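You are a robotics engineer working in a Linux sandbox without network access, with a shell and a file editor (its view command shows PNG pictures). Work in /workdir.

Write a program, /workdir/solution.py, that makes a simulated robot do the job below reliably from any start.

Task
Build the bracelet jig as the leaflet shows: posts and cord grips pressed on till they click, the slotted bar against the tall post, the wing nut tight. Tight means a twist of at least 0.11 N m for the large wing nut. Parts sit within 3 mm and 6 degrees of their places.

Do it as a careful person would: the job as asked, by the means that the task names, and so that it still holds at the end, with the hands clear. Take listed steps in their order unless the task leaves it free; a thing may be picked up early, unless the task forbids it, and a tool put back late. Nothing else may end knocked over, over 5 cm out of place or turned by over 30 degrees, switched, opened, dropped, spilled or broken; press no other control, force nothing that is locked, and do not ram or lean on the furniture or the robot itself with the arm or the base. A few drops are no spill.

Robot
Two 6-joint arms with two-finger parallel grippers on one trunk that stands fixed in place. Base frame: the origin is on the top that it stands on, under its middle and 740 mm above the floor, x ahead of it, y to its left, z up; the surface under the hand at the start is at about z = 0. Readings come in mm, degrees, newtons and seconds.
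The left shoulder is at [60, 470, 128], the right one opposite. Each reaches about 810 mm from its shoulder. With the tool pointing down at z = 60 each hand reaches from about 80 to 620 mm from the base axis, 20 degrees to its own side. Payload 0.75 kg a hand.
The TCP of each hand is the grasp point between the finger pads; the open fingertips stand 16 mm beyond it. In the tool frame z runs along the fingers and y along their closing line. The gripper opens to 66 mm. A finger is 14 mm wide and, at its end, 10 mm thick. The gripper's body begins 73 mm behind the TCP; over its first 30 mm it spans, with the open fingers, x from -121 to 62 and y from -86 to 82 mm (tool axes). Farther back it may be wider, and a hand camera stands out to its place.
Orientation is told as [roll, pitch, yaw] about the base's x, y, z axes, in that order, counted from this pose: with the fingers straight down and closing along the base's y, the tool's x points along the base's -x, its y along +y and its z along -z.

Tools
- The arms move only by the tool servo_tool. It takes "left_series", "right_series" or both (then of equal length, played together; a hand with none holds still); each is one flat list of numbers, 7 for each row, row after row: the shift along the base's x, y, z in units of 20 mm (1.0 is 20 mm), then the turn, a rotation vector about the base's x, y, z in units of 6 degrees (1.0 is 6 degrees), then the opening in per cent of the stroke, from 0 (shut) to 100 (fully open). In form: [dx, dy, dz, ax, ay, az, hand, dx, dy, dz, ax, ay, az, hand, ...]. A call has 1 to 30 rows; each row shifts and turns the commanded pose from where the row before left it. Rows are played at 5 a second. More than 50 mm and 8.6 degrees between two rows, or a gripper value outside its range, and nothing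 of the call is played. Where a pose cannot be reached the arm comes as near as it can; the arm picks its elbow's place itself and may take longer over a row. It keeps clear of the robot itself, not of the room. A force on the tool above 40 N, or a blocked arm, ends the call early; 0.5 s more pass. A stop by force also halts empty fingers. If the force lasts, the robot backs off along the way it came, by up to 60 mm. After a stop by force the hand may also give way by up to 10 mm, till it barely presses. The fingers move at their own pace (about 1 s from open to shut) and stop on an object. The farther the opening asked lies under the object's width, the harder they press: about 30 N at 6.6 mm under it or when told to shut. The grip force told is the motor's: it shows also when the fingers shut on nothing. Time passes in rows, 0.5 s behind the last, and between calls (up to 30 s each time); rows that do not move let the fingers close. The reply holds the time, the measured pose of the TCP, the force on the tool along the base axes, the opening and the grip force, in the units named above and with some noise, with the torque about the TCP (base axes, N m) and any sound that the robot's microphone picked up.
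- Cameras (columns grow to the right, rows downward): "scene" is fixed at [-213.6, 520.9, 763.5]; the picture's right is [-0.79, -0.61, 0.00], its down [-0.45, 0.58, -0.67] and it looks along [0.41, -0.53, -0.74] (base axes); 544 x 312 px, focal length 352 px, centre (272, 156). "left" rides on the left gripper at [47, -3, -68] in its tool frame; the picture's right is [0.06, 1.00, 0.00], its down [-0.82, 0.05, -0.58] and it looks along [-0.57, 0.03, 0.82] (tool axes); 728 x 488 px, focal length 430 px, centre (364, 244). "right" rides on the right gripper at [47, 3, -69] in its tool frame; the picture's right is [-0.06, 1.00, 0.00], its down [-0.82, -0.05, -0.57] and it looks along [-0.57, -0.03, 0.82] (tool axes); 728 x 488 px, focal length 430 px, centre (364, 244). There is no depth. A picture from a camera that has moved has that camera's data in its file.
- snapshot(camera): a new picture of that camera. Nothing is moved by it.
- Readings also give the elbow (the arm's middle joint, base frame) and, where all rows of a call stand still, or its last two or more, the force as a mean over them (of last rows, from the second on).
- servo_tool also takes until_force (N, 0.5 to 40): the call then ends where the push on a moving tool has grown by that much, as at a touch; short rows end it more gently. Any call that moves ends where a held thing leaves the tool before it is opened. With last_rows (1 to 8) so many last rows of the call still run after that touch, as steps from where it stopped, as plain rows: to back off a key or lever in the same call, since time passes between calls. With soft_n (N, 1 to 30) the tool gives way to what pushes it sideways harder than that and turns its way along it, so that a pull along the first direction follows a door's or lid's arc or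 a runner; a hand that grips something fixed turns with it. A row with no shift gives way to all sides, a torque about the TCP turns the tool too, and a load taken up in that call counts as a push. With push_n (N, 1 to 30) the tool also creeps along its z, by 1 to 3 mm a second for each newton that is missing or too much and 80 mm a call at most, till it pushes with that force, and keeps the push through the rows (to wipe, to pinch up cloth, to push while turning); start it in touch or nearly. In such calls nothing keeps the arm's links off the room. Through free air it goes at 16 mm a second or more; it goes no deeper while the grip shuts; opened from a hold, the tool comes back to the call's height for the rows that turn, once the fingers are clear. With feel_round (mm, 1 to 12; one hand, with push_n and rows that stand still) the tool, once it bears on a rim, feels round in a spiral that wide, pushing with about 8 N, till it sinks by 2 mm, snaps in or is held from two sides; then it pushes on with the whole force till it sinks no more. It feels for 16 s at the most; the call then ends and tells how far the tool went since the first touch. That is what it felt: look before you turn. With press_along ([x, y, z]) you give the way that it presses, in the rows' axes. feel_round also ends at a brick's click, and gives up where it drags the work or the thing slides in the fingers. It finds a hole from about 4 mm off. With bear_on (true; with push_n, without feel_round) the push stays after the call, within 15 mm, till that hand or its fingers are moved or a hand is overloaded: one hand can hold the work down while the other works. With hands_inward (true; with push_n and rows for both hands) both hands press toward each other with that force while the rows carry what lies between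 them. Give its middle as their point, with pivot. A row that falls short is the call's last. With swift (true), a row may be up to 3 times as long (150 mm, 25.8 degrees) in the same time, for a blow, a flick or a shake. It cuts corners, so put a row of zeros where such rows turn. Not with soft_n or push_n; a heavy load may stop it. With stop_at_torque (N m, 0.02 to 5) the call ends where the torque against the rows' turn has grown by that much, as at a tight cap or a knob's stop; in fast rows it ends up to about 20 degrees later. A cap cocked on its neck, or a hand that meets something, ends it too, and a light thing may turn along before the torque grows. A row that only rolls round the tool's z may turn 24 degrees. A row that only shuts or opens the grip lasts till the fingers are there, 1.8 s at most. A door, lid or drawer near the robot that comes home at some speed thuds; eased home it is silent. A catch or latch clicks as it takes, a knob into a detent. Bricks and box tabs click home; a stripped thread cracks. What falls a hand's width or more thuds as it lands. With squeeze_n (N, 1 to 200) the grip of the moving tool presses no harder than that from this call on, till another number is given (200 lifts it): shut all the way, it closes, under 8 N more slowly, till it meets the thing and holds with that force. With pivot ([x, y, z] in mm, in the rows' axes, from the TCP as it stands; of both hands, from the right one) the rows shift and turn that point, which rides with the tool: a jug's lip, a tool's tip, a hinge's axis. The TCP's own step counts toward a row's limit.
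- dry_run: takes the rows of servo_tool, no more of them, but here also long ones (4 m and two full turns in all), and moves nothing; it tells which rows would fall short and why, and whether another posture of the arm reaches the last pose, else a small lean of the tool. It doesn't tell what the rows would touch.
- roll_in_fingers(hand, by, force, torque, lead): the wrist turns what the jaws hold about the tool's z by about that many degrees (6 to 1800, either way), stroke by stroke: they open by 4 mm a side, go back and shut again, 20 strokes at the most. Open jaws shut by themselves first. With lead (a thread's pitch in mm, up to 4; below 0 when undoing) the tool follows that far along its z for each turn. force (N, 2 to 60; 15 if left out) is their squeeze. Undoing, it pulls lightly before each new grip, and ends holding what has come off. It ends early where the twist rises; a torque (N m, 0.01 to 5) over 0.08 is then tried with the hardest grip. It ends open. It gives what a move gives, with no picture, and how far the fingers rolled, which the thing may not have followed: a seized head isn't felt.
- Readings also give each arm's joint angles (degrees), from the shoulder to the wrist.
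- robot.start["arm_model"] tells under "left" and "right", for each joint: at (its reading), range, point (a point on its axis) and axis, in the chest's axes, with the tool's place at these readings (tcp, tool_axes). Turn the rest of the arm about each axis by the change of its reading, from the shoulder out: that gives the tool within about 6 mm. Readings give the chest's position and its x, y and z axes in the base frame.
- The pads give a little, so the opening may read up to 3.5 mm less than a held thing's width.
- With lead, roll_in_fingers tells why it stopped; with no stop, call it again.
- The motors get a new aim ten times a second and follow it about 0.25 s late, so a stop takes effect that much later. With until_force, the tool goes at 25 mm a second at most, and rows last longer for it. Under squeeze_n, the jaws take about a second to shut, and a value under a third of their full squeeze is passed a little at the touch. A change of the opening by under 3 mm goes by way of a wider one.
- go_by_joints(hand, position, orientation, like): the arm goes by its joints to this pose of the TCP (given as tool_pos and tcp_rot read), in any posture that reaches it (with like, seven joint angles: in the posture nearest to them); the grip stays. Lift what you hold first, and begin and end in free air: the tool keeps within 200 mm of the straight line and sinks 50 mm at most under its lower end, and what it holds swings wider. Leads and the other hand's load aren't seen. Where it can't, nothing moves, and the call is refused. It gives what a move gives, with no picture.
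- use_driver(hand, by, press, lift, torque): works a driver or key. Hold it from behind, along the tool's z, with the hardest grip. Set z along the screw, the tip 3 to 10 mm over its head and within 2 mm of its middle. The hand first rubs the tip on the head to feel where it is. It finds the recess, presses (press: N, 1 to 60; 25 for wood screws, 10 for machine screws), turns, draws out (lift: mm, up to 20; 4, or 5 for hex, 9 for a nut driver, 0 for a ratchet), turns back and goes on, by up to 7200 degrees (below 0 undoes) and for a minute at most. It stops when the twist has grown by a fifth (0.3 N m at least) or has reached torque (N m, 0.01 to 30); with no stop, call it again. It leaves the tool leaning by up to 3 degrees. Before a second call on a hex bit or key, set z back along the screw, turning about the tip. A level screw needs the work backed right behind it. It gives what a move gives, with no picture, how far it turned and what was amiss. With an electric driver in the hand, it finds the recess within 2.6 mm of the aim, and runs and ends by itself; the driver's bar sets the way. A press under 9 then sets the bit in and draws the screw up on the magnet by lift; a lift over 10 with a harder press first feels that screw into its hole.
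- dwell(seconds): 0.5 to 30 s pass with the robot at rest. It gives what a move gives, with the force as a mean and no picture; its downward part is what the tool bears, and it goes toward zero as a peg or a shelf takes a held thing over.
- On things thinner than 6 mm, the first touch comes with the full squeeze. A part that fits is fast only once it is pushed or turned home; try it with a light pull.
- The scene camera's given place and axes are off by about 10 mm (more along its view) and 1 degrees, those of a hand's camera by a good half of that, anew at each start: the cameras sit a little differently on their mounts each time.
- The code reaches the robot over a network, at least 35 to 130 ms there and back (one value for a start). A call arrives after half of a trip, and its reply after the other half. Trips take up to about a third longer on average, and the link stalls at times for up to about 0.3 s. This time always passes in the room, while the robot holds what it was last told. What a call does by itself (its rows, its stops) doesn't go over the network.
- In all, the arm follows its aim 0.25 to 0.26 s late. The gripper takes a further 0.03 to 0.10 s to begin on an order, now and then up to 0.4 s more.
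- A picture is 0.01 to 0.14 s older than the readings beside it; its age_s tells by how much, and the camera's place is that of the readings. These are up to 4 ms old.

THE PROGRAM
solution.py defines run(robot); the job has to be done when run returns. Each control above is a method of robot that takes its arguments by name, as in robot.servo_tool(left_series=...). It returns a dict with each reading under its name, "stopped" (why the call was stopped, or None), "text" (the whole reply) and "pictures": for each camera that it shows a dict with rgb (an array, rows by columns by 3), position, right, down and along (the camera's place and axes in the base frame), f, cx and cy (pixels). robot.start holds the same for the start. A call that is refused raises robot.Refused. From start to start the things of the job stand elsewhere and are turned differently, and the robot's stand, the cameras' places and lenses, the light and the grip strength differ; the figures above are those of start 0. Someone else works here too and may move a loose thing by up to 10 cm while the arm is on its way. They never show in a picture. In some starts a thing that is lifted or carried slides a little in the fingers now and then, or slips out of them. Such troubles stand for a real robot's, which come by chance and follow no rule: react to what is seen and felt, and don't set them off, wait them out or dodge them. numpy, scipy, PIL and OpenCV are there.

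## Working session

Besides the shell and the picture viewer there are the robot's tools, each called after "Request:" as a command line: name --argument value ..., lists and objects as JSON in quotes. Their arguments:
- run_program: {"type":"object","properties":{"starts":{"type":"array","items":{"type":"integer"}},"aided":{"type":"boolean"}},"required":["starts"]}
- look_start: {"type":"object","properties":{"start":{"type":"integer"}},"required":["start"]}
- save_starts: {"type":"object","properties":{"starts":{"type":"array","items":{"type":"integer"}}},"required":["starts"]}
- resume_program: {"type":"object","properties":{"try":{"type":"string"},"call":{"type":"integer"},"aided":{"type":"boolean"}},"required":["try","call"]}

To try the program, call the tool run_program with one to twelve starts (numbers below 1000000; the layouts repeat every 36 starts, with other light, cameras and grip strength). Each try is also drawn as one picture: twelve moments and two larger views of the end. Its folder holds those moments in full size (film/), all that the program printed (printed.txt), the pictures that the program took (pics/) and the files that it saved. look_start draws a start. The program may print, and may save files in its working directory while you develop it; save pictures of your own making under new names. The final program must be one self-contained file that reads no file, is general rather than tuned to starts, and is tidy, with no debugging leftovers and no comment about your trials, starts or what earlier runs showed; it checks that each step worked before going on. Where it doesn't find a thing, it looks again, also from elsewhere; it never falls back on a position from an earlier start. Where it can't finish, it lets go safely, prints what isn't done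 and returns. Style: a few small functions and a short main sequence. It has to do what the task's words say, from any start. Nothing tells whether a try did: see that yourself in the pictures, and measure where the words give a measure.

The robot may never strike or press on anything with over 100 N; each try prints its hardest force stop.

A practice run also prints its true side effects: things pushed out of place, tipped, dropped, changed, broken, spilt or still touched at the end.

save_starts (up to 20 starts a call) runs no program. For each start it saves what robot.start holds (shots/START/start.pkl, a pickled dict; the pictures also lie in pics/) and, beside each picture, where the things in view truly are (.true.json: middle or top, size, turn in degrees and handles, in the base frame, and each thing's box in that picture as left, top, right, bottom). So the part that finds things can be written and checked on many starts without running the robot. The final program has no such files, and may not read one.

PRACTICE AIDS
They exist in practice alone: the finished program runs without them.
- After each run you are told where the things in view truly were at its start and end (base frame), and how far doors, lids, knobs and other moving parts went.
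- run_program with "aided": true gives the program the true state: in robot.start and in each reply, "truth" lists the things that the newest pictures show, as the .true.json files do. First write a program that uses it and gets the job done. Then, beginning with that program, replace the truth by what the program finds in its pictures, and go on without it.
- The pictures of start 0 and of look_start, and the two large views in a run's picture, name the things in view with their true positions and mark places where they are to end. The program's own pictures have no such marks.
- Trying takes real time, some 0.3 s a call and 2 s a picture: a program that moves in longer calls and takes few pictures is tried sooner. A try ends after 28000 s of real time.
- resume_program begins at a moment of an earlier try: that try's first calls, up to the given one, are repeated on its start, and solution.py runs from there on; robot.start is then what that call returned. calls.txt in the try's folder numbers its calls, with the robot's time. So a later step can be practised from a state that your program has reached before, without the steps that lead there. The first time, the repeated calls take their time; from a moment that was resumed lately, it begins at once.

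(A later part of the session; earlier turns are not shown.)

```bash
cd /workdir/dev/src; cat d_search.py e_reach.py f_arm.py
```

```text
def outline_contrast(view, own, hidden, shape, lie, places, width):
    """For many places (x, y, yaw) at once: how much more the part's colour shows inside its outline than outside."""
    size = np.linalg.norm(shape.along, axis=1)
    i = np.searchsorted(np.cumsum(size), np.linspace(0.002, 0.998, 130) * size.sum())
    point, n1, n2 = apply(lie, shape.point[i]), shape.n1[i] @ lie[:3, :3].T, shape.n2[i] @ lie[:3, :3].T
    m = np.tile(np.eye(4), (len(places), 1, 1))
    c, s = np.cos(np.radians(places[:, 2])), np.sin(np.radians(places[:, 2]))
    m[:, 0, 0], m[:, 0, 1], m[:, 1, 0], m[:, 1, 1], m[:, :2, 3] = c, -s, s, c, places[:, :2]
    m = inv(view.camera()) @ m
    eyes = -np.einsum("hji,hj->hi", m[:, :3, :3], m[:, :3, 3])
    outline = (eyes @ n1.T > (point * n1).sum(1)) != (eyes @ n2.T > (point * n2).sum(1))
    m, shown, value = m[:, :3].astype(np.float32), outline.astype(np.float32), 0
    for sign in (1, -1):
        probe = np.c_[point - sign * width * unit(n1 + n2), np.ones(len(i))].astype(np.float32)
        uv = view.project((m @ probe.T).transpose(0, 2, 1))
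        shown *= view.inside(uv) * (1 - sample(hidden, uv))
        value = value + sign * sample(own, uv)
    return (value * shown).sum(1) / (0.7 * shown.sum(1) + 0.3 * outline.sum(1))


def search(maps, shape, lie, places, keep):
    """The best few (score, pose) for a part that rests in a given way, starting from seed places (x, y, yaw).

    maps holds, for each view to be used: the view, where it shows the part's colour, and where it is hidden.
    """
    rng = np.random.default_rng(0)
    extent = np.ptp(shape.point, axis=0).max()
    width = min(7, extent / 8)
    for count in (40, 20, 10, keep):
        score = sum(outline_contrast(*each, shape, lie, places, width) for each in maps)
        best = []
        for _ in range(count):
            best.append((score.max(), *places[score.argmax()]))
            d = places - best[-1][1:]
            apart = np.hypot(np.hypot(d[:, 0], d[:, 1]), np.radians((d[:, 2] + 90) % 180 - 90) * extent / 2)
            score[apart < (1.5 * width if count > keep else extent / 4)] = -1
        places = np.array(best)[:, 1:]
        jitter = rng.normal(size=(400 // count, count, 3)) * width * [0.8, 0.8, 100 / extent]
        places, width = np.vstack([places, *(places + jitter)]), max(width * 0.7, 2)
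    return [(score, flat(x, y, 0, yaw) @ lie) for score, x, y, yaw in best]


def seed_places(view, own, hidden, height, extent):
    """Places (x, y, yaw) under the pixels that have a part's colour and lie near the table's colour."""
    v, u = np.nonzero(((own > 0.5) & (hidden < 0.5) & (view.inland() < 45))[::2, ::2])
    ground = view.ground(2.0 * np.c_[u, v], height)
    ground = ground[np.abs(ground).max(1) < 520]
    ground = ground[np.unique(ground // min(10, extent / 7) @ [1, 1000], return_index=True)[1]]
    ground = ground[::len(ground) // 900 + 1]
    yaws = np.arange(0, 180, 15 if extent > 80 else 30)
    return np.c_[np.repeat(ground, len(yaws), 0), np.tile(yaws, len(ground))]


def agreement(view, shape, m, others):
    """How well the picture's colours match the part's (the worst of its materials), and how much of it shows."""
    uv = np.clip(view.project(apply(m, shape.point)), -100, 2 * view.centre + 100)
    grid = np.stack(np.meshgrid(*np.linspace(uv.min(0), uv.max(0), 30).T), -1).reshape(-1, 2)
    depth, material, _ = cast([(shape, m)], view.rays(grid))
    grid, depth, material = (a[np.isfinite(depth)] for a in (grid, depth, material))
    shown = view.inside(grid) & (cast(others, view.rays(grid))[0] > depth)
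    u, v = grid[shown].round().astype(int).T
    match = view.fits[v, u, material[shown]]
    scores = [match[material[shown] == k].mean() for k in set(material[shown]) if (material[shown] == k).sum() > 12]
    return min(scores, default=0), shown.sum() / max(len(shown), 1)


DOWN = np.diag([-1.0, 1, -1, 1])
SIDES = {"left": 1, "right": -1}
LINKS = [(0, 0, 0), (0, 0, 0), (60, 0, 300), (300, 0, 0), (0, 0, 0), (0, 0, 0)]
AXES = np.eye(3)[[2, 1, 1, 0, 1, 0]]
WRIST = pose((199.7, 0, 0), (0, -90, 0)) @ DOWN
STIFFNESS = np.array([2.0, 3.6, 5.7, 1.2, 2.0, 1.2])
SAG = np.array([0, 1.3, 1.7, 5, 5, 0])
PINCH = (3, 0, 10)
LOW, HIGH = np.array([(-170, -98, -56, -100, 20, -167), (170, 64, 82, 100, 120, 167)])


def shoulder(side):
    return np.array([60, 470 * SIDES[side], 128.0])


def chain(side, joints):
    """The frames of the six joints and of the tool."""
    frames = [pose(shoulder(side))]
    for link, axis, angle in zip(LINKS, AXES, joints):
        frames.append(frames[-1] @ pose(link, axis * angle))
    return frames[1:] + [frames[-1] @ WRIST]


def joints_for(side, tools):
    """Joint angles, elbow up, for one tool pose or many; the arm is stretched where it cannot reach."""
    wrist = tools @ inv(WRIST)
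    x, y, z = np.moveaxis(wrist[..., :3, 3] - shoulder(side), -1, 0)
    upper, fore, crook = np.hypot(60, 300), 300, np.arctan2(60, 300)
    span = np.minimum(np.sqrt(x * x + y * y + z * z), upper + fore - 0.01)
    swing = np.arctan2(y, x)
    lift = np.arctan2(np.hypot(x, y), z) - np.arccos((upper ** 2 + span ** 2 - fore ** 2) / (2 * upper * span)) - crook
    bend = np.pi / 2 - np.arccos((upper ** 2 + fore ** 2 - span ** 2) / (2 * upper * fore)) + crook
    w = Rotation.from_euler("ZY", np.stack([swing, lift + bend], -1)).inv().as_matrix() @ wrist[..., :3, :3]
    return np.degrees(np.stack([swing, lift, bend, np.arctan2(w[..., 1, 0], -w[..., 2, 0]),
                                np.arccos(np.clip(w[..., 0, 0], -1, 1)), np.arctan2(w[..., 0, 1], w[..., 0, 2])], -1))


def strain(side, tools, offsets=0):
    """How awkward tool poses are for an arm: 0 when easy, infinite beyond its reach."""
    joints = joints_for(side, tools) - offsets
    room = np.minimum(joints - LOW, HIGH - joints)
    cost = (np.maximum(1 - room / [10, 10, 30, 10, 15, 15], 0) ** 2) @ [1, 1, 3, 1, 1, 1]
    return np.where(room.min(-1) < 0, np.inf, cost)


def levers(side, joints, point=pose(PINCH)):
    """How a point of the tool moves (mm) for a degree of each joint."""
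    *frames, tool = chain(side, joints)
    return np.radians([np.cross(f[:3, :3] @ axis, (tool @ point - f)[:3, 3]) for f, axis in zip(frames, AXES)])


def dead_band(side, joints):
    """How far each joint's aim can go either way before friction lets it follow (somewhat less, to be safe)."""
    reach = np.hypot(*(chain(side, joints)[-1][:3, 3] - shoulder(side))[:2])
    return np.array([0.07, 0.0015 * reach, 0.27, 0.07, 0.17, 0.1])


def hand_spheres(opening):
    """Spheres (x, y, z, radius) in the tool's frame that cover the fingers and the gripper's body."""
    finger = np.array([(3.8, 3, 10, 6), (2.5, 6, -3, 10), (1, 10, -22, 16), (-2, 18, -46, 22)]) + [0, opening / 2, 0, 0]
    body = [(0, y, -100, 32) for y in (-56, -20, 20, 56)]
    body += [(44, 0, -82, 20), (-55, 0, -115, 28), (-92, 0, -108, 36), (0, 0, -150, 42), (0, 0, -205, 42)]
    return np.vstack([finger, finger * [1, -1, 1, 1], body])


class Trouble(Exception):
    """A step did not go as planned."""


class Arm:
    """One arm. Poses are true ones, in the base frame; the joints' offsets and the skew lead to them from the readings."""

    def __init__(self, robot, side):
        self.robot, self.side = robot, side
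        self.opening, self.held, self.grip, self.table_colour = 66, None, None, None
        self.offsets, self.skew, self.slack, self.push = np.zeros(6), np.eye(4), np.zeros(6), 0
        self.note(robot.start)
        self.aim = self.aim_for(self.joints)
        self.hand_eye = inv(told_pose(robot.start["pictures"][side])) @ chain(side, self.joints)[-1]

    def note(self, reply):
        self.reply, self.width = reply, reply[self.side + "_grip_width"]
        reading = pose(reply[self.side + "_tool_pos"])
        reading[:3, :3] = Rotation.from_euler("xyz", reply[self.side + "_tcp_rot"], degrees=True).as_matrix()
        self.joints = joints_for(self.side, reading @ DOWN)

    def tool(self, joints=None):
        return chain(self.side, (self.joints if joints is None else joints) + self.offsets)[-1] @ self.skew

    def camera(self, joints=None):
        return self.tool(joints) @ inv(self.hand_eye)

    def joints_at(self, tool):
        return joints_for(self.side, tool @ inv(self.skew)) - self.offsets

    def aim_for(self, joints):
        """Where the soft joints must be aimed to stand there against friction, their weight and the push."""
        return joints + self.slack - np.degrees(levers(self.side, joints)[:, 2]) * (self.push / STIFFNESS - SAG) / 1000

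    def send(self, aims, **options):
        """Aims the joints at one set of angles after the other. False if the move was cut short."""
        knots = [chain(self.side, aim)[-1] for aim in [self.aim, *aims]]
        path = knots[:1] + [m for pair in zip(knots, knots[1:]) for m in line(*pair, 48, 8.4)]
        rows = [[*(b - a)[:3, 3] / 20, *turn_of(b @ inv(a)) / 6, self.opening / 0.66] for a, b in zip(path, path[1:])]
        for first in range(0, len(rows), 30):
            series = np.ravel(rows[first:first + 30]).tolist()
            self.note(self.robot.servo_tool(**{self.side + "_series": series}, **options))
            if self.reply["stopped"] or "short by" in self.reply["text"]:
                self.push, self.slack = 0, np.zeros(6)
                self.aim = self.aim_for(self.joints)
                return False
        self.aim = aims[-1]
        return True

    def play(self, tools, push=0):
        """Moves through these poses, one a row, while the downward push (N) goes over to the given one."""
        joints, aims = self.joints, []
        error = np.clip(self.aim - self.aim_for(joints), -0.8, 0.8)
        for tool, self.push in zip(tools, np.linspace(self.push, push, len(tools) + 1)[1:]):
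            before, joints = joints, self.joints_at(tool)
            band = dead_band(self.side, joints)
            self.slack = np.clip(self.slack + 5 * (joints - before), -band, band)
            aims.append(self.aim_for(joints) + error)
        return self.send(aims)

    def slide(self, goal, pace=20, **options):
        """Moves in a straight line, at most pace mm a row."""
        return self.play(line(self.tool(), goal, pace), **options)

    def bear(self, push):
        """Pushes down on what is under the hand; with no push, the joints are left to stand by their friction."""
        self.push, self.slack = push, np.eye(6)[1] * dead_band(self.side, self.joints) * np.sign(push)
        return self.send(np.linspace(self.aim, self.aim_for(self.joints), 4)[1:])

    def dip(self, depth):
        """Lowers the hand by the shoulder alone, so that the play of the other joints cannot lead it astray."""
        turn = np.eye(6)[1] * depth / -levers(self.side, self.joints)[1, 2]
        self.slack[1] = np.sign(depth) * dead_band(self.side, self.joints)[1]
        aim = np.where(turn, self.aim_for(self.joints + turn), self.aim)
        return self.send(np.linspace(self.aim, aim, 6)[1:])

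    def roll(self, angle, **options):
        """Turns the last joint alone."""
        return self.send(self.aim + np.linspace(0, np.eye(6)[5] * angle, int(abs(angle) / 8) + 2)[1:], **options)

    def settle(self, goal, point=pose(PINCH), sideways=0.7, height=2.5):
        """Corrects till a point of the tool is near enough its goal; small misses are left to the lightest joints."""
        for _ in range(8):
            miss = ((goal - self.tool()) @ point)[:3, 3]
            if abs(miss[2]) > height or np.hypot(*miss[:2]) > 4 or np.abs(gap(self.tool(), goal)[3:]).max() > 1.3:
                moved = self.slide(goal)
            elif np.hypot(*miss[:2]) > sideways:
                joints = self.joints.copy()
                joints[[0, 4]] += np.linalg.solve(levers(self.side, joints, point)[[0, 4], :2].T, miss[:2])
                moved = self.play([self.tool(joints)])
            else:
                return
            if not moved:
                raise Trouble(f"the {self.side} arm was stopped")

    def set_fingers(self, opening, **options):
        self.opening = opening
        self.send([self.aim], **options)

    def snapshot(self):
        return self.robot.snapshot(camera=self.side)["pictures"][self.side]

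    def find_fingers(self, view):
        """Learns how the camera sits on the gripper from where the fingers show in its picture."""
        doubt = spread(8, 8, 8, 0.6, 0.6, 0.6)
        m, support, _ = fit(view, view.fingers, self.hand_eye, self.hand_eye, doubt, reaches=(60, 40, 25, 14, 7, 4))
        trace("fingers", self.side, support, gap(self.hand_eye, m))  #dev
        if support > 0.85:
            self.hand_eye = m
        return support > 0.85
```

```bash
cd /workdir/dev/src; cat g_world.py h_plan.py
```

```text
ARM_DOUBT = spread(*[2.8] * 6, 0.6, 0.6, 0.6, 0.6, 0.6, 0.6)
CAMERA_WOBBLE = spread(0.3, 0.3, 0.3, 0.15, 0.15, 0.15)
MODEL_DOUBT = spread(0.3, 0.3, 0.3, 0.4, 0.4, 0.4)
WIDE = 40, 25, 14, 7, 4
Sighting = collections.namedtuple("Sighting", "score shown view m sure")


def level_doubt(m, shift, turn, lift=0.0, tilt=0.0):
    """Covariance, in a pose's own axes, of shifts and turns along the table and of lifts and tilts out of it."""
    axes = np.kron(np.eye(2), m[:3, :3].T)
    return axes @ spread(shift, shift, lift, tilt, tilt, turn) @ axes.T


class Stay:
    """A part for as long as it lies still, with the sightings of it."""

    def __init__(self, m, shift):
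        self.first = self.m = m
        self.stiff = inv(level_doubt(m, shift, shift / 2, 0.2, 0.2))
        self.sightings = []


class World:
    """Where the parts are and how far the arms' readings are off, fitted together to all sightings."""

    def __init__(self, arms):
        self.arms, self.shapes, self.seats = arms, dict(SHAPES), {"base": np.eye(4)}
        self.stays, self.now = [], {}
        self.put("robot", np.eye(4))

    def place(self, name):
        return self.now[name].m

    def put(self, name, m, shift=60):
        """Takes a part to have come to rest at about this pose."""
        self.stays = [stay for stay in self.stays if len(stay.sightings) > 1 or stay in self.now.values()]
        self.now[name] = Stay(m, shift)
        self.stays.append(self.now[name])
        self.adjust()

    def join(self, name, seat):
        """Takes a part to sit on the base, with which it is sighted from now on; with no seat, to have come off."""
        self.seats[name] = seat
        if seat is None:
            del self.seats[name]
        parts = [(SHAPES[name], seat) for name, seat in self.seats.items()]
        self.shapes["base"] = Shape(*[(kind, apply(seat, points)) for shape, seat in parts for kind, points in shape.solids],
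                                    hulls=[q @ inv(seat) for shape, seat in parts for q in shape.hulls])

    def rates(self, arm, joints, m, stay=None):
        """How a pose, as the camera sees it, changes with the unknowns."""
        frames = chain(arm.side, joints + arm.offsets)
        moves = np.c_[np.array([carried(f)[:, 3:] @ a for f, a in zip(frames, AXES)]).T, carried(frames[-1] @ arm.skew)]
        rates = np.zeros((6, 24 + 6 * len(self.stays)))
        rates[:, 12 * self.arms.index(arm):][:, :12] = -carried(inv(m)) @ moves
        if stay:
            rates[:, 24 + 6 * self.stays.index(stay):][:, :6] = np.eye(6)
        return rates

    def adjust(self):
        """One robust least-squares step, in which sightings from near an arm's present posture count most."""
        normal = block_diag(*[inv(ARM_DOUBT)] * 2, *[stay.stiff for stay in self.stays])
        pull = -normal @ np.concatenate([*[np.r_[arm.offsets, gap(np.eye(4), arm.skew)] for arm in self.arms],
                                         *[gap(stay.first, stay.m) for stay in self.stays]])
        for stay in self.stays:
            for arm, joints, m, weight, fresh in stay.sightings:
                miss, rates = gap(inv(arm.camera(joints)) @ stay.m, m), self.rates(arm, joints, stay.m, stay)
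                weight = weight / (1 + min(np.sum(np.square(joints - arm.joints)[:5]) / 200, 6))
                weight = weight / (1 + (not fresh) * miss @ weight @ miss / 15)
                normal, pull = normal + rates.T @ weight @ rates, pull + rates.T @ weight @ miss
        self.cover = inv(normal)
        step = (self.cover @ pull).reshape(-1, 6)
        for arm, offsets, skew in zip(self.arms, step[0:4:2], step[1:4:2]):
            arm.offsets, arm.skew = arm.offsets + offsets, nudge(arm.skew, skew)
        for stay, x in zip(self.stays, step[4:]):
            stay.m = nudge(stay.m, x)

    def doubt(self, view, m, stay=None):
        rates, wobble = self.rates(view.arm, view.joints, m, stay), carried(inv(m) @ view.camera())
        return rates @ self.cover @ rates.T + 4 * wobble @ CAMERA_WOBBLE @ wobble.T

    def learn(self, name, seen):
        wobble = carried(inv(seen.m))
        weight = inv(inv(seen.sure + 1e-5 * np.eye(6)) + wobble @ CAMERA_WOBBLE @ wobble.T + MODEL_DOUBT)
        sightings = self.now[name].sightings
        sightings.append([seen.view.arm, seen.view.joints, seen.m, weight, True])
        self.adjust()
        sightings[-1][-1] = False
        self.adjust()

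    def others(self, view, *names):
        """Whatever else may show in a view, as (shape, pose in the camera's frame)."""
        eye = inv(view.camera())
        bodies = [(self.shapes[other], eye @ self.place(other)) for other in self.now if other not in names]
        bodies = [(shape, m) for shape, m in bodies if view.inside(view.project(apply(m, shape.point[::5]))).any()]
        if view.held and view.held not in names:
            bodies.append((SHAPES[view.held], view.arm.hand_eye @ view.arm.grip))
        return bodies + [(view.fingers, view.arm.hand_eye)]

    def maps(self, name, view):
        """A view, where it shows a part's colour, and where other things are in the way."""
        others = self.others(view, name, "rest" if name == "washer" else None)
        return view, view.colour_of(self.shapes[name]), view.mask(others, 8 if name == "wing nut" else 2)

    def sight(self, name, view, start, prior, doubt, reaches=(14, 7, 4)):
        """Fits a part to a view, from a pose near the one it has."""
        shape, eye, others = self.shapes[name], inv(view.camera()), self.others(view, name)
        m, support, sure = fit(view, shape, eye @ start, eye @ prior, doubt, others, reaches)
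        colour, shown = agreement(view, shape, m, others)
        return Sighting(support * min(1, colour / 0.6), shown, view, m, sure)

    def track(self, name, view):
        """Sights a part about where it is taken to be. None if it is out of view."""
        shape, m = self.shapes[name], self.place(name)
        if np.abs(visible_edges(view, shape, inv(view.camera()) @ m, self.others(view, name))[2]).sum() < 130:
            return None
        doubt = self.doubt(view, m, self.now[name]) + level_doubt(m, 2, 2, 0.3, 0.3)
        seen = self.sight(name, view, m, m, doubt)
        if seen.score < 0.9:
            shift = np.sqrt(np.trace(doubt[:3, :3]))
            places = np.random.default_rng(0).normal(size=(600, 3)) * [min(shift, 20), min(shift, 20), 5] + [*m[:2, 3], 0]
            lie = pose([*-m[:2, 3], 0]) @ m
            start = search([self.maps(name, view)], shape, lie, places, 1)[0][1]
            tries = seen, self.sight(name, view, start, m, doubt), self.sight(name, view, m, m, doubt, WIDE)
            misses = [gap(inv(view.camera()) @ m, s.m) for s in tries]
            seen = tries[np.argmax([s.score - 0.002 * x @ inv(doubt) @ x for s, x in zip(tries, misses)])]
        return seen

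    def sight_seated(self, name, view, base, doubt):
        """How well a joined part shows on the base (whose pose the same view gave), and where in the base's frame."""
        others = [(SHAPES[other], base @ seat) for other, seat in self.seats.items() if other != name]
        others += self.others(view, "base")
        m = base @ self.seats[name]
        m, support, _ = fit(view, SHAPES[name], m, m, doubt, others, WIDE[1:])
        return support * min(1, agreement(view, SHAPES[name], m, others)[0] / 0.6), inv(base) @ m

    def find(self, name, views, lies=(np.eye(4),)):
        """Searches whole views for a part that rests in one of the given ways."""
        shape, hits = self.shapes[name], []
        self.now.pop(name, None)
        for maps, lie in itertools.product([self.maps(name, view) for view in views], lies):
            points = apply(lie, shape.point)
            places = seed_places(*maps, points[:, 2].mean(), np.ptp(points, axis=0).max())
            if len(places):
                hits += [(score, maps[0], m) for score, m in search([maps], shape, lie, places, 2)]
        tries = []
        for score, view, m in sorted(hits, key=lambda hit: -hit[0])[:6]:
            for m in (m, flat(*m[:2, 3], 0, 180) @ pose([*-m[:2, 3], 0]) @ m)[:1 + (name in ("base", "bar", "rest"))]:
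                tries.append((self.sight(name, view, m, m, self.doubt(view, m) + level_doubt(m, 8, 15, 0.3, 0.5)), m))
                trace("  try", name, views.index(view), score, m[:2, 3], tries[-1][0][:2])  #dev
        seen, m = max(tries, key=lambda t: t[0].score * (0.7 + 0.3 * t[0].shown), default=(None, None))
        if not seen or seen.score < 0.72 or seen.shown < 0.45:
            return False
        self.put(name, m)
        self.learn(name, seen)
        for view in sorted(views, key=lambda v: v.arm is not seen.view.arm):
            again = view is not seen.view and self.track(name, view)
            if again and again.score > 0.8:
                self.learn(name, again)
        return True

    def find_leaflet(self, views):
        """Finds the leaflet's stand ahead of the robot, by its lower edges, to keep the hands off it."""
        places = box(range(370, 600, 12), range(-330, 331, 30), range(-114, -65, 6))
        maps = [self.maps("leaflet", view) for view in views if view.camera()[0, 2] > 0]
        score, m = search(maps, self.shapes["leaflet"], np.eye(4), places, 1)[0]
        trace("leaflet", score, m[:2, 3], yaw_of(m))  #dev
        self.put("leaflet", m)


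Grasp = collections.namedtuple("Grasp", "tool width")
Option = collections.namedtuple("Option", "cost arm grasp goal")
HOLDS = {"base": [((0, 0, 22), 0, 42)], "bar": [((x, 0, 9.5), 0, 42) for x in (8, -12)],
         "tall post": [((0, 0, 46), 90, 18), ((0, 0, 46), 0, 42)], "short post": [((0, 0, 35), 90, 18), ((0, 0, 35), 0, 42)],
         "red grip": [((0, 0, 11), 90, 24.4)], "green grip": [((0, 0, 11), 90, 24.4)],
         "washer": [((0, 0, 3.5), yaw, 22) for yaw in range(0, 180, 20)], "wing nut": [((0, 0, 8), 0, 13)]}
GRASPS = {name: [Grasp(pose(at, (0, 0, yaw + flip)) @ pose(turn=(0, lean, 0)) @ DOWN @ inv(pose(PINCH)), width)
                 for at, yaw, width in holds for flip in (0, 180) for lean in range(-20, 21, 10)]
          for name, holds in HOLDS.items()}


def lifted(m, height):
    return pose((0, 0, height)) @ m


def clearance(world, tools, spheres, *spared):
    """For each tool pose, the least gap between spheres that ride with the tool and the things on the table."""
    centres = (spheres[:, :3] @ np.swapaxes(tools[:, :3, :3], 1, 2) + tools[:, None, :3, 3]).reshape(-1, 3)
    least = np.full(len(centres), np.inf)
    for name in set(world.now) - set(spared):
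        local = apply(inv(world.place(name)), centres).T
        for q in world.shapes[name].hulls:
            least = np.minimum(least, (q[:, :3] @ local + q[:, 3:]).max(0))
    return (least.reshape(len(tools), -1) - spheres[:, 3]).min(1)


def grasp_costs(world, arm, name, places, *spared):
    """How hard it is to hold a part at each of many places (rows) with each of its grasps (columns)."""
    costs = []
    for grasp in GRASPS[name]:
        tools = places @ grasp.tool
        cost = strain(arm.side, tools, arm.offsets) + strain(arm.side, lifted(tools, 50), arm.offsets)
        cost += ((180 - tilt_of(tools)) / 25) ** 2
        near = np.isfinite(cost)
        if near.any():
            room = clearance(world, tools[near], hand_spheres(min(grasp.width + 16, 66)), name, *spared)
            cost[near] += np.where(room < 0, np.inf, np.maximum(2 - room / 10, 0) ** 2)
        costs.append(cost)
    return np.transpose(costs)


def best_option(world, name, goals, *spared):
    """The arm, grasp and goal with which a part is best taken from where it is to one of the goals."""
    options = []
    for arm in world.arms:
        cost = grasp_costs(world, arm, name, np.array([world.place(name), *goals]), *spared)
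        cost = cost[0] + cost[1:]
        i, k = np.unravel_index(cost.argmin(), cost.shape)
        options.append(Option(cost[i, k], arm, GRASPS[name][k], i))
    return min(options, key=lambda option: option.cost)


def swing(arm, start, goal):
    """Poses along which the joints turn evenly."""
    a, b = joints_for(arm.side, start), joints_for(arm.side, goal)
    knots = [chain(arm.side, a + (b - a) * t)[-1] for t in np.linspace(0, 1, int(np.abs(b - a).max() / 5) + 2)]
    return [m for pair in zip(knots, knots[1:]) for m in line(*pair, 30)]


def travel(world, arm, goal):
    """Goes up, over and down to a pose, no higher than it takes to clear everything."""
    spheres = hand_spheres(max(arm.width, arm.opening))
    if arm.held:
        corners = apply(arm.grip, SHAPES[arm.held].point[::7])
        spheres = np.vstack([spheres, np.c_[corners, np.full(len(corners), 2)]])
    start, routes = arm.tool(), []
    for height in np.arange(min(start[2, 3], goal[2, 3]), 300, 20):
        up, over = (lifted(m, max(height - m[2, 3], 0)) for m in (start, goal))
        if not routes or np.isfinite(strain(arm.side, np.array([up, over]), arm.offsets)).all():
            across = swing(arm, up, over)
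            room = min(clearance(world, np.array(across), spheres).min(), 18)
            routes.append((room, line(start, up) + across + line(over, goal)))
            if room == 18:
                break
    room, route = max(routes, key=lambda r: r[0])
    trace("travel", arm.side, goal[:3, 3], room)  #dev
    if room < 3 or not arm.play(route):
        raise Trouble(f"the {arm.side} arm could not get to {goal[:3, 3].round()}")


def park(world, arm):
    home = flat(260, 470 * SIDES[arm.side], 240) @ DOWN
    if np.linalg.norm(gap(arm.tool(), home)[:3]) > 70:
        travel(world, arm, home)
```

```bash
cd /workdir/dev; cat src/i_steps.py hooks.py; cat ../solution.py; cat tr.sh om.py; ls ../runs
```

```text
SEATS = {"tall post": flat(-95, 0, 29.8), "bar": flat(9, 0, 29.8), "washer": flat(42, 0, 40.6), "wing nut": flat(42, 0, 43.6),
         "short post": flat(95, 0, 40.6), "red grip": flat(-95, 0, 77.8), "green grip": flat(95, 0, 77.6)}
LOOKOUTS = (200, 65, 0, 20), (200, 340, 0, 20), (115, 300, -50, 10), (145, 205, 140, 10), (145, 35, 140, 10)
HALF_TURN = flat(0, 0, 0, 180)


def survey(world):
    views = []
    park(world, world.arms[1])
    for arm in world.arms:
        side, shots = SIDES[arm.side], []
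        for x, y, yaw, pitch in LOOKOUTS:
            arm.play(swing(arm, arm.tool(), flat(x, y * side, 240, yaw * side) @ pose(turn=(0, pitch, 0)) @ DOWN))
            shots.append((arm.joints, arm.snapshot()))
        arm.table_colour = np.median([bluest(picture) for _, picture in shots], axis=0)
        for arm.joints, picture in shots:
            views.append(View(arm, picture))
        any(arm.find_fingers(view) for view in views[-5:])
        park(world, arm)
    for name in ("bar", "base", "rest", "red grip", "green grip", "tall post", "short post", "washer", "wing nut"):
        if name == "wing nut":
            world.find_leaflet(views)
        ok = world.find(name, views, [pose((0, 0, 16 * (name == "washer")))])
        trace("found", name, ok and world.place(name)[:3, 3])  #dev


def look(world, arm, name):
    """Takes a picture, checks what the hand holds in it, and gives the pose of a part as that picture shows it."""
    view = View(arm, arm.snapshot())
    if arm.held:
        m, others = arm.hand_eye @ arm.grip, world.others(view, arm.held)
        doubt = carried(inv(arm.grip) @ pose(PINCH)) @ spread(2, 0.5, 2, 1, 4, 1.5) @ carried(inv(arm.grip) @ pose(PINCH)).T
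        m2, support, _ = fit(view, SHAPES[arm.held], m, m, doubt, others, (25, 14, 7, 4))
        trace("held", arm.held, support, gap(m, m2))  #dev
        arm.grip = inv(arm.hand_eye) @ m2
    seen = world.track(name, view)
    trace("look", name, seen and (np.array(seen[:2]), gap(inv(view.camera()) @ world.place(name), seen.m)))  #dev
    shot(world, view, name, seen)  #dev
    if seen and seen.score < 0.6:
        raise Trouble(f"the {name} is not where it was")
    if seen:
        world.learn(name, seen)
        trace("  left", gap(inv(view.camera()) @ world.place(name), seen.m))  #dev
    world.last = seen  #dev
    return world.place(name)


def pick(world, name, option):
    arm, grasp = option.arm, option.grasp
    for other in world.arms:
        if other is not arm:
            park(world, other)
    arm.opening = min(grasp.width + 16, 66)
    travel(world, arm, lifted(world.place(name) @ grasp.tool, 70))
    m = look(world, arm, name)
    arm.settle(lifted(m @ grasp.tool, 25), sideways=2, height=5)
    m = look(world, arm, name)
    ok = arm.settle(m @ grasp.tool, sideways=1, height=1.3)
    arm.set_fingers(0)
    trace("grip", ok, arm.width, gap(m @ grasp.tool, arm.tool()))  #dev
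    arm.held, arm.grip = name, inv(arm.tool()) @ m
    arm.grip[1, 3] = inv(grasp.tool)[1, 3]
    world.now.pop(name)
    arm.slide(lifted(arm.tool(), 25))


def line_up(world, arm, seat, height, drop=0):
    """Brings the held part over a seat told in the base's frame, so that a dip by drop leaves it at the given height."""
    for looks in range(5):
        goal = look(world, arm, "base") @ seat @ inv(arm.grip)
        lever = levers(arm.side, arm.joints, arm.grip)[1]
        hover = pose(lever / lever[2] * drop) @ lifted(goal, height)
        miss = gap(hover @ arm.grip, arm.tool() @ arm.grip)
        trace("miss", miss)  #dev
        if np.hypot(*miss[:2]) < 0.7 + 0.1 * looks and -2.5 < miss[2] < 3.5 and np.abs(miss[3:]).max() < 2:
            break
        if np.hypot(*miss[:2]) > 10:
            arm.slide(lifted(hover, 15))
        arm.settle(hover, arm.grip)
        arm.bear(0)
    return goal


def carry_over(world, arm, seat, height):
    over = lifted(world.place("base") @ seat @ inv(arm.grip), height)
    if arm.held == "bar":
        over = min((over @ flat(0, y) for y in (-50, 50)), key=lambda m: strain(arm.side, m) - clearance(world, m[None], hand_spheres(42)) / 20)
    travel(world, arm, over)


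def enter(world, arm, seat, entry, depth=2):
    """Lowers the held part onto its pegs, whose tops stand this high over the seat, till it has sunk below them."""
    carry_over(world, arm, seat, entry + 24)
    for _ in range(7):
        goal = line_up(world, arm, seat, entry, 5)
        before = ((arm.tool() - goal) @ arm.grip)[:3, 3]
        arm.dip(before[2] - entry + 6)
        after = ((arm.tool() - goal) @ arm.grip)[:3, 3]
        trace("enter", before, after)  #dev
        if after[2] < entry - depth:
            return goal
        arm.dip(-8)
        world.put("base", world.place("base"), 3)
    raise Trouble(f"the {arm.held} did not go onto its seat")


def join(world, name, seat):
    world.join(name, seat)
    world.put("base", world.place("base"), 4)


def let_go(arm, width):
    arm.set_fingers(min(width + 14, 66))
    arm.held = None
    arm.slide(lifted(arm.tool(), 45))


def fetch(world, name, seats):
    option = best_option(world, name, [world.place("base") @ seat for seat in seats], "base")
    trace("option", name, option.cost, option.arm.side, option.grasp.width, tilt_of(option.grasp.tool))  #dev
    pick(world, name, option)
    return option.arm, seats[option.goal]


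def press_on(world, name):
    arm, seat = fetch(world, name, [SEATS[name], SEATS[name] @ HALF_TURN])
    goal = enter(world, arm, seat, 12)
    arm.slide(lifted(arm.tool(), (goal - arm.tool())[2, 3]), pace=3)
    arm.bear(14)
    arm.bear(0)
    look(world, arm, "base")
    let_go(arm, arm.width)
    join(world, name, SEATS[name])
    look(world, arm, "base")
    checkpoint(world)  #dev


def lay_bar(world):
    arm, seat = fetch(world, "bar", [SEATS["bar"] @ flat(5, 0)])
    carry_over(world, arm, seat, 48)
    goal = line_up(world, arm, seat, 28)
    arm.slide(lifted(goal, 4), pace=3)
    goal = look(world, arm, "base") @ seat @ flat(-8, 0) @ inv(arm.grip)
    arm.slide(lifted(goal, 4), pace=2)
    arm.slide(lifted(goal, -1), pace=2)
    look(world, arm, "base")
    let_go(arm, arm.width)
    join(world, "bar", SEATS["bar"])
    look(world, arm, "base")
    checkpoint(world)  #dev


def lay_washer(world):
    arm, seat = fetch(world, "washer", [SEATS["washer"] @ flat(0, 0, 0, yaw) for yaw in range(0, 360, 30)])
    carry_over(world, arm, seat, 37)
    goal = line_up(world, arm, seat, 17)
    arm.slide(lifted(goal, 4), pace=3)
    look(world, arm, "base")
    let_go(arm, arm.width)
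    join(world, "washer", SEATS["washer"])
    look(world, arm, "base")
    checkpoint(world)  #dev
import pickle,os,time,json
class Spy:
    def __init__(s,r):
        s.r=r;s.start=r.start;s.Refused=r.Refused;s.log=[];s.out=open('trace.txt','w');s.truth=r.start.get('truth');s.n=0
    def __getattr__(s,name):
        def call(**k):
            rep=getattr(s.r,name)(**k);s.n+=1
            s.log.append((name,k,{**rep,'pictures':{c:{a:b for a,b in p.items() if a!='rgb'} for c,p in rep.get('pictures',{}).items()}}))
            if name=='snapshot': s.truth=rep.get('truth')
            else:
                ex=[x for x in rep['text'].split('\n') if not x.startswith(('left_','right_','chest','time','left joints','right joints','stops so','truth'))]
                sd='left' if 'left_series' in k or k.get('hand')=='left' else 'right'
                if name!='dry_run':
                    ser=np.reshape(k.get(sd+'_series',[0]*7),(-1,7))
                    s.out.write(f"   #{s.n} {name[:5]} {sd[0]} n{len(ser)} d{(ser[:,:3].sum(0)*20).round(1)} {({a:b for a,b in k.items() if 'series' not in a}) or ''} -> {rep[sd+'_tool_pos']} {rep[sd+'_tcp_rot']} F{rep[sd+'_contact_force']} Tz{rep[sd+'_torque'][2]} w{rep[sd+'_grip_width']} {' | '.join(ex)}\n");s.out.flush()
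            return rep
        return call
    def save(s): pickle.dump(s.log,open('calls.pkl','wb'))
SPY=[None]
def trace(*a):
    t=' '.join(str(np.round(x,2)) if isinstance(x,(np.ndarray,float,np.floating)) else str(x) for x in a)
    if SPY[0]: SPY[0].out.write(f'[{SPY[0].n}] '+t+'\n');SPY[0].out.flush()
    else: print(t)
np.set_printoptions(precision=2,suppress=True,linewidth=200)
def overlay(view,bodies,sc=2,crop=True,others=()):
    im=cv2.resize(view.rgb.astype('uint8'),None,fx=sc,fy=sc,interpolation=cv2.INTER_CUBIC);allp=[np.zeros((0,2))]
    for k,(s,m) in enumerate(bodies):
        i,uv,step,sides=visible_edges(view,s,m,[b for j,b in enumerate(bodies) if j!=k]+list(others))
        for a,d in zip(uv,step):
            p,q=((a-d*.25+.5)*sc-.5)*16,((a+d*.25+.5)*sc-.5)*16
            cv2.line(im,tuple(p.astype(int).tolist()),tuple(q.astype(int).tolist()),[(255,0,255),(0,80,255),(0,255,255),(255,255,0)][k%4],1,cv2.LINE_AA,4)
        allp.append(uv)
    if crop and len(np.vstack(allp)):
        allp=np.vstack(allp)*sc;lo=np.maximum(allp.min(0)-25,0).astype(int);hi=(allp.max(0)+25).astype(int);im=im[lo[1]:hi[1],lo[0]:hi[0]]
    return im
def shot(world,view,name,seen):
    if not SPY[0]: return
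    a=view.arm;B=[(world.shapes[name],seen.m if seen else inv(view.camera())@world.place(name))] if name in world.now else []
    if a.held and a.held!=name: B.append((SHAPES[a.held],a.hand_eye@a.grip))
    cv2.imwrite(f'o{SPY[0].n:03d}.jpg',overlay(view,B,1,False,[(view.fingers,a.hand_eye)])[...,::-1],[cv2.IMWRITE_JPEG_QUALITY,92])
    if SPY[0].truth: trace('   truth',' '.join(f"{t['name'][:12]}:{t['centre']}y{t['yaw']}t{t['tilt']}z{t['foot_top_z']}".replace('.0','').replace(' ','') for t in SPY[0].truth if any(k and (k.split()[-1] if 'post' not in k else k.split()[0]) in t['name'] for k in (name,a.held)) ))
def _st(o): return {k:v for k,v in o.__dict__.items() if k not in('robot','reply')}
def checkpoint(world):
    if not SPY[0]: return
    d=dict(shapes={k:v.__dict__ for k,v in world.shapes.items() if v is not SHAPES.get(k)},arms=[_st(a) for a in world.arms],
      stays=[{**s.__dict__,'sightings':[[world.arms.index(x[0]),*x[1:]] for x in s.sightings]} for s in world.stays],now={k:world.stays.index(v) for k,v in world.now.items()},
      rest={k:v for k,v in world.__dict__.items() if k not in('shapes','arms','stays','now','last')},n=SPY[0].n,time=max(a.reply['time'] for a in world.arms))
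    pickle.dump(d,open(f'ck{SPY[0].n:03d}.pkl','wb'));trace('CHECKPOINT',*[np.r_[a.offsets,gap(np.eye(4),a.skew)].round(1) for a in world.arms])
def restore(robot,f):
    d=pickle.load(open(f,'rb'));arms=[]
    for s in d['arms']:
        a=Arm.__new__(Arm);a.slack=np.zeros(6);a.push=0;a.__dict__.update(s);a.robot=robot;a.reply=robot.start;arms.append(a)
    w=World.__new__(World);w.__dict__.update(d['rest']);w.arms=arms;w.shapes=dict(SHAPES);w.stays=[]
    for k,v in d['shapes'].items(): w.shapes[k]=Shape.__new__(Shape);w.shapes[k].__dict__.update(v)
    for s in d['stays']:
        t=Stay.__new__(Stay);t.__dict__.update(s);t.sightings=[[arms[x[0]],*x[1:]] for x in s['sightings']];w.stays.append(t)
    w.now={k:w.stays[i] for k,i in d['now'].items()}
    if robot is SPY[0]: robot.n=d['n']
    return w
import glob
for f in sorted(glob.glob('/workdir/dev/src/*.py'))+['/workdir/dev/hooks.py']: exec(compile(open(f).read(),f,'exec'))
def run(robot):
    robot=SPY[0]=Spy(robot);world=restore(robot,'/workdir/runs/037_start10/ck249.pkl');n='wing nut';arm=world.arms[1];arm.note(robot.start)
    H=pose((0,0,9))@DOWN@inv(pose((0.5,0,10)))
    arm.set_fingers(48);arm.slide(lifted(arm.tool(),30));arm.aim=arm.aim_for(arm.joints);arm.slide(lifted(arm.tool(),-20))
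    for rnd in range(4):
        world.put('base',world.place('base'),5);m=look(world,arm,'base');R=[];s0=world.seats[n]
        for y in range(0,180,20):
            world.seats[n]=SEATS[n]@flat(0,0,0,y);R.append(world.sight_seated(n,world.last.view,world.last.m,spread(.3,.3,2,.5,.5,12)))
        sc,st=max(R,key=lambda r:r[0]);trace('nut',sc,st[2,3]-43.6,yaw_of(st),yaw_of(m),np.array([r[0] for r in R]));world.join(n,st)
        if sc<.6 or rnd==3: return
        goal=min([m@SEATS[n]@flat(0,0,max(st[2,3]-42.6,1),yaw_of(st)+f)@H for f in (0,180)],key=lambda g:abs(arm.joints_at(g)[5]+50))
        arm.roll(arm.joints_at(goal)[5]-arm.joints[5]);arm.settle(goal,pose((0,0,10)),sideways=1,height=1.6);trace('m',gap(goal,arm.tool()))
        arm.set_fingers(0);trace('m w',arm.width);arm.bear(9);j=arm.joints[5];T=[]
        for k in range(20): arm.roll(3);T.append((arm.joints[5]-j,arm.reply['right_torque'][2]*100,arm.width,arm.tool()[2,3]-goal[2,3]))
        trace('T',' '.join('%.0f:%.0f/%.1f/%.1f'%t for t in T))
        arm.bear(0);arm.set_fingers(48)
#!/bin/bash
# usage: tr.sh run from_call to_call [v]
d=$(ls -d /workdir/runs/$1* | tail -1); grep -v "  try" $d/trace.txt | sed -e 's/array(//g' -e 's/  */ /g' -e 's/\[ /[/g' -e 's/, / /g' -e 's/ servo//' | awk -v a=${2:-0} -v b=${3:-99999} -v v=$4 '{n=$1; gsub(/[^0-9]/,"",n); if(n+0>=a && n+0<=b && (v!="" || $1 !~ /^#/ || $0 ~ /heard|stop|short/)) print}' | cut -c1-260
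import sys,glob,cv2,numpy as np
exec(open('/workdir/dev/dv.py').read())
d=sorted(glob.glob(f'/workdir/runs/{sys.argv[1]}*'))[-1];sc=float(sys.argv[2]);fs=[f'{d}/o{int(n):03d}.jpg' for n in sys.argv[3:]] or sorted(glob.glob(d+'/o*.jpg'))
ims=[]
for f in fs:
    im=cv2.resize(cv2.imread(f)[...,::-1],None,fx=sc,fy=sc,interpolation=cv2.INTER_AREA);cv2.putText(im,f[-7:-4],(2,14),0,.5,(255,255,0));ims.append(im)
sheet(ims,W=min(1600,len(ims)*(ims[0].shape[1]+2)))
002_start1
004_start0
005_start0
006_start0
007_start0
007_start14
007_start4
008_start0
009_start0
010_start0
011_start10
011_start29
011_start7
012_start37
012_start39
012_start41
012_start43
012_start48
012_start51
012_start52
012_start57
012_start59
012_start65
012_start69
012_start71
013_start10
014_start10
014_start4
015_start10
016_start10
017_start10
018_start10
019_start10
020_start10
021_start10
022_start10
023_start10
024_start10
024_start7
025_start10
026_start10
027_start10
028_start10
029_start10
030_start10
031_start10
032_start10
033_start10
034_start10
035_start10
036_start10
037_start10
038_start10
039_start10
040_start10
```

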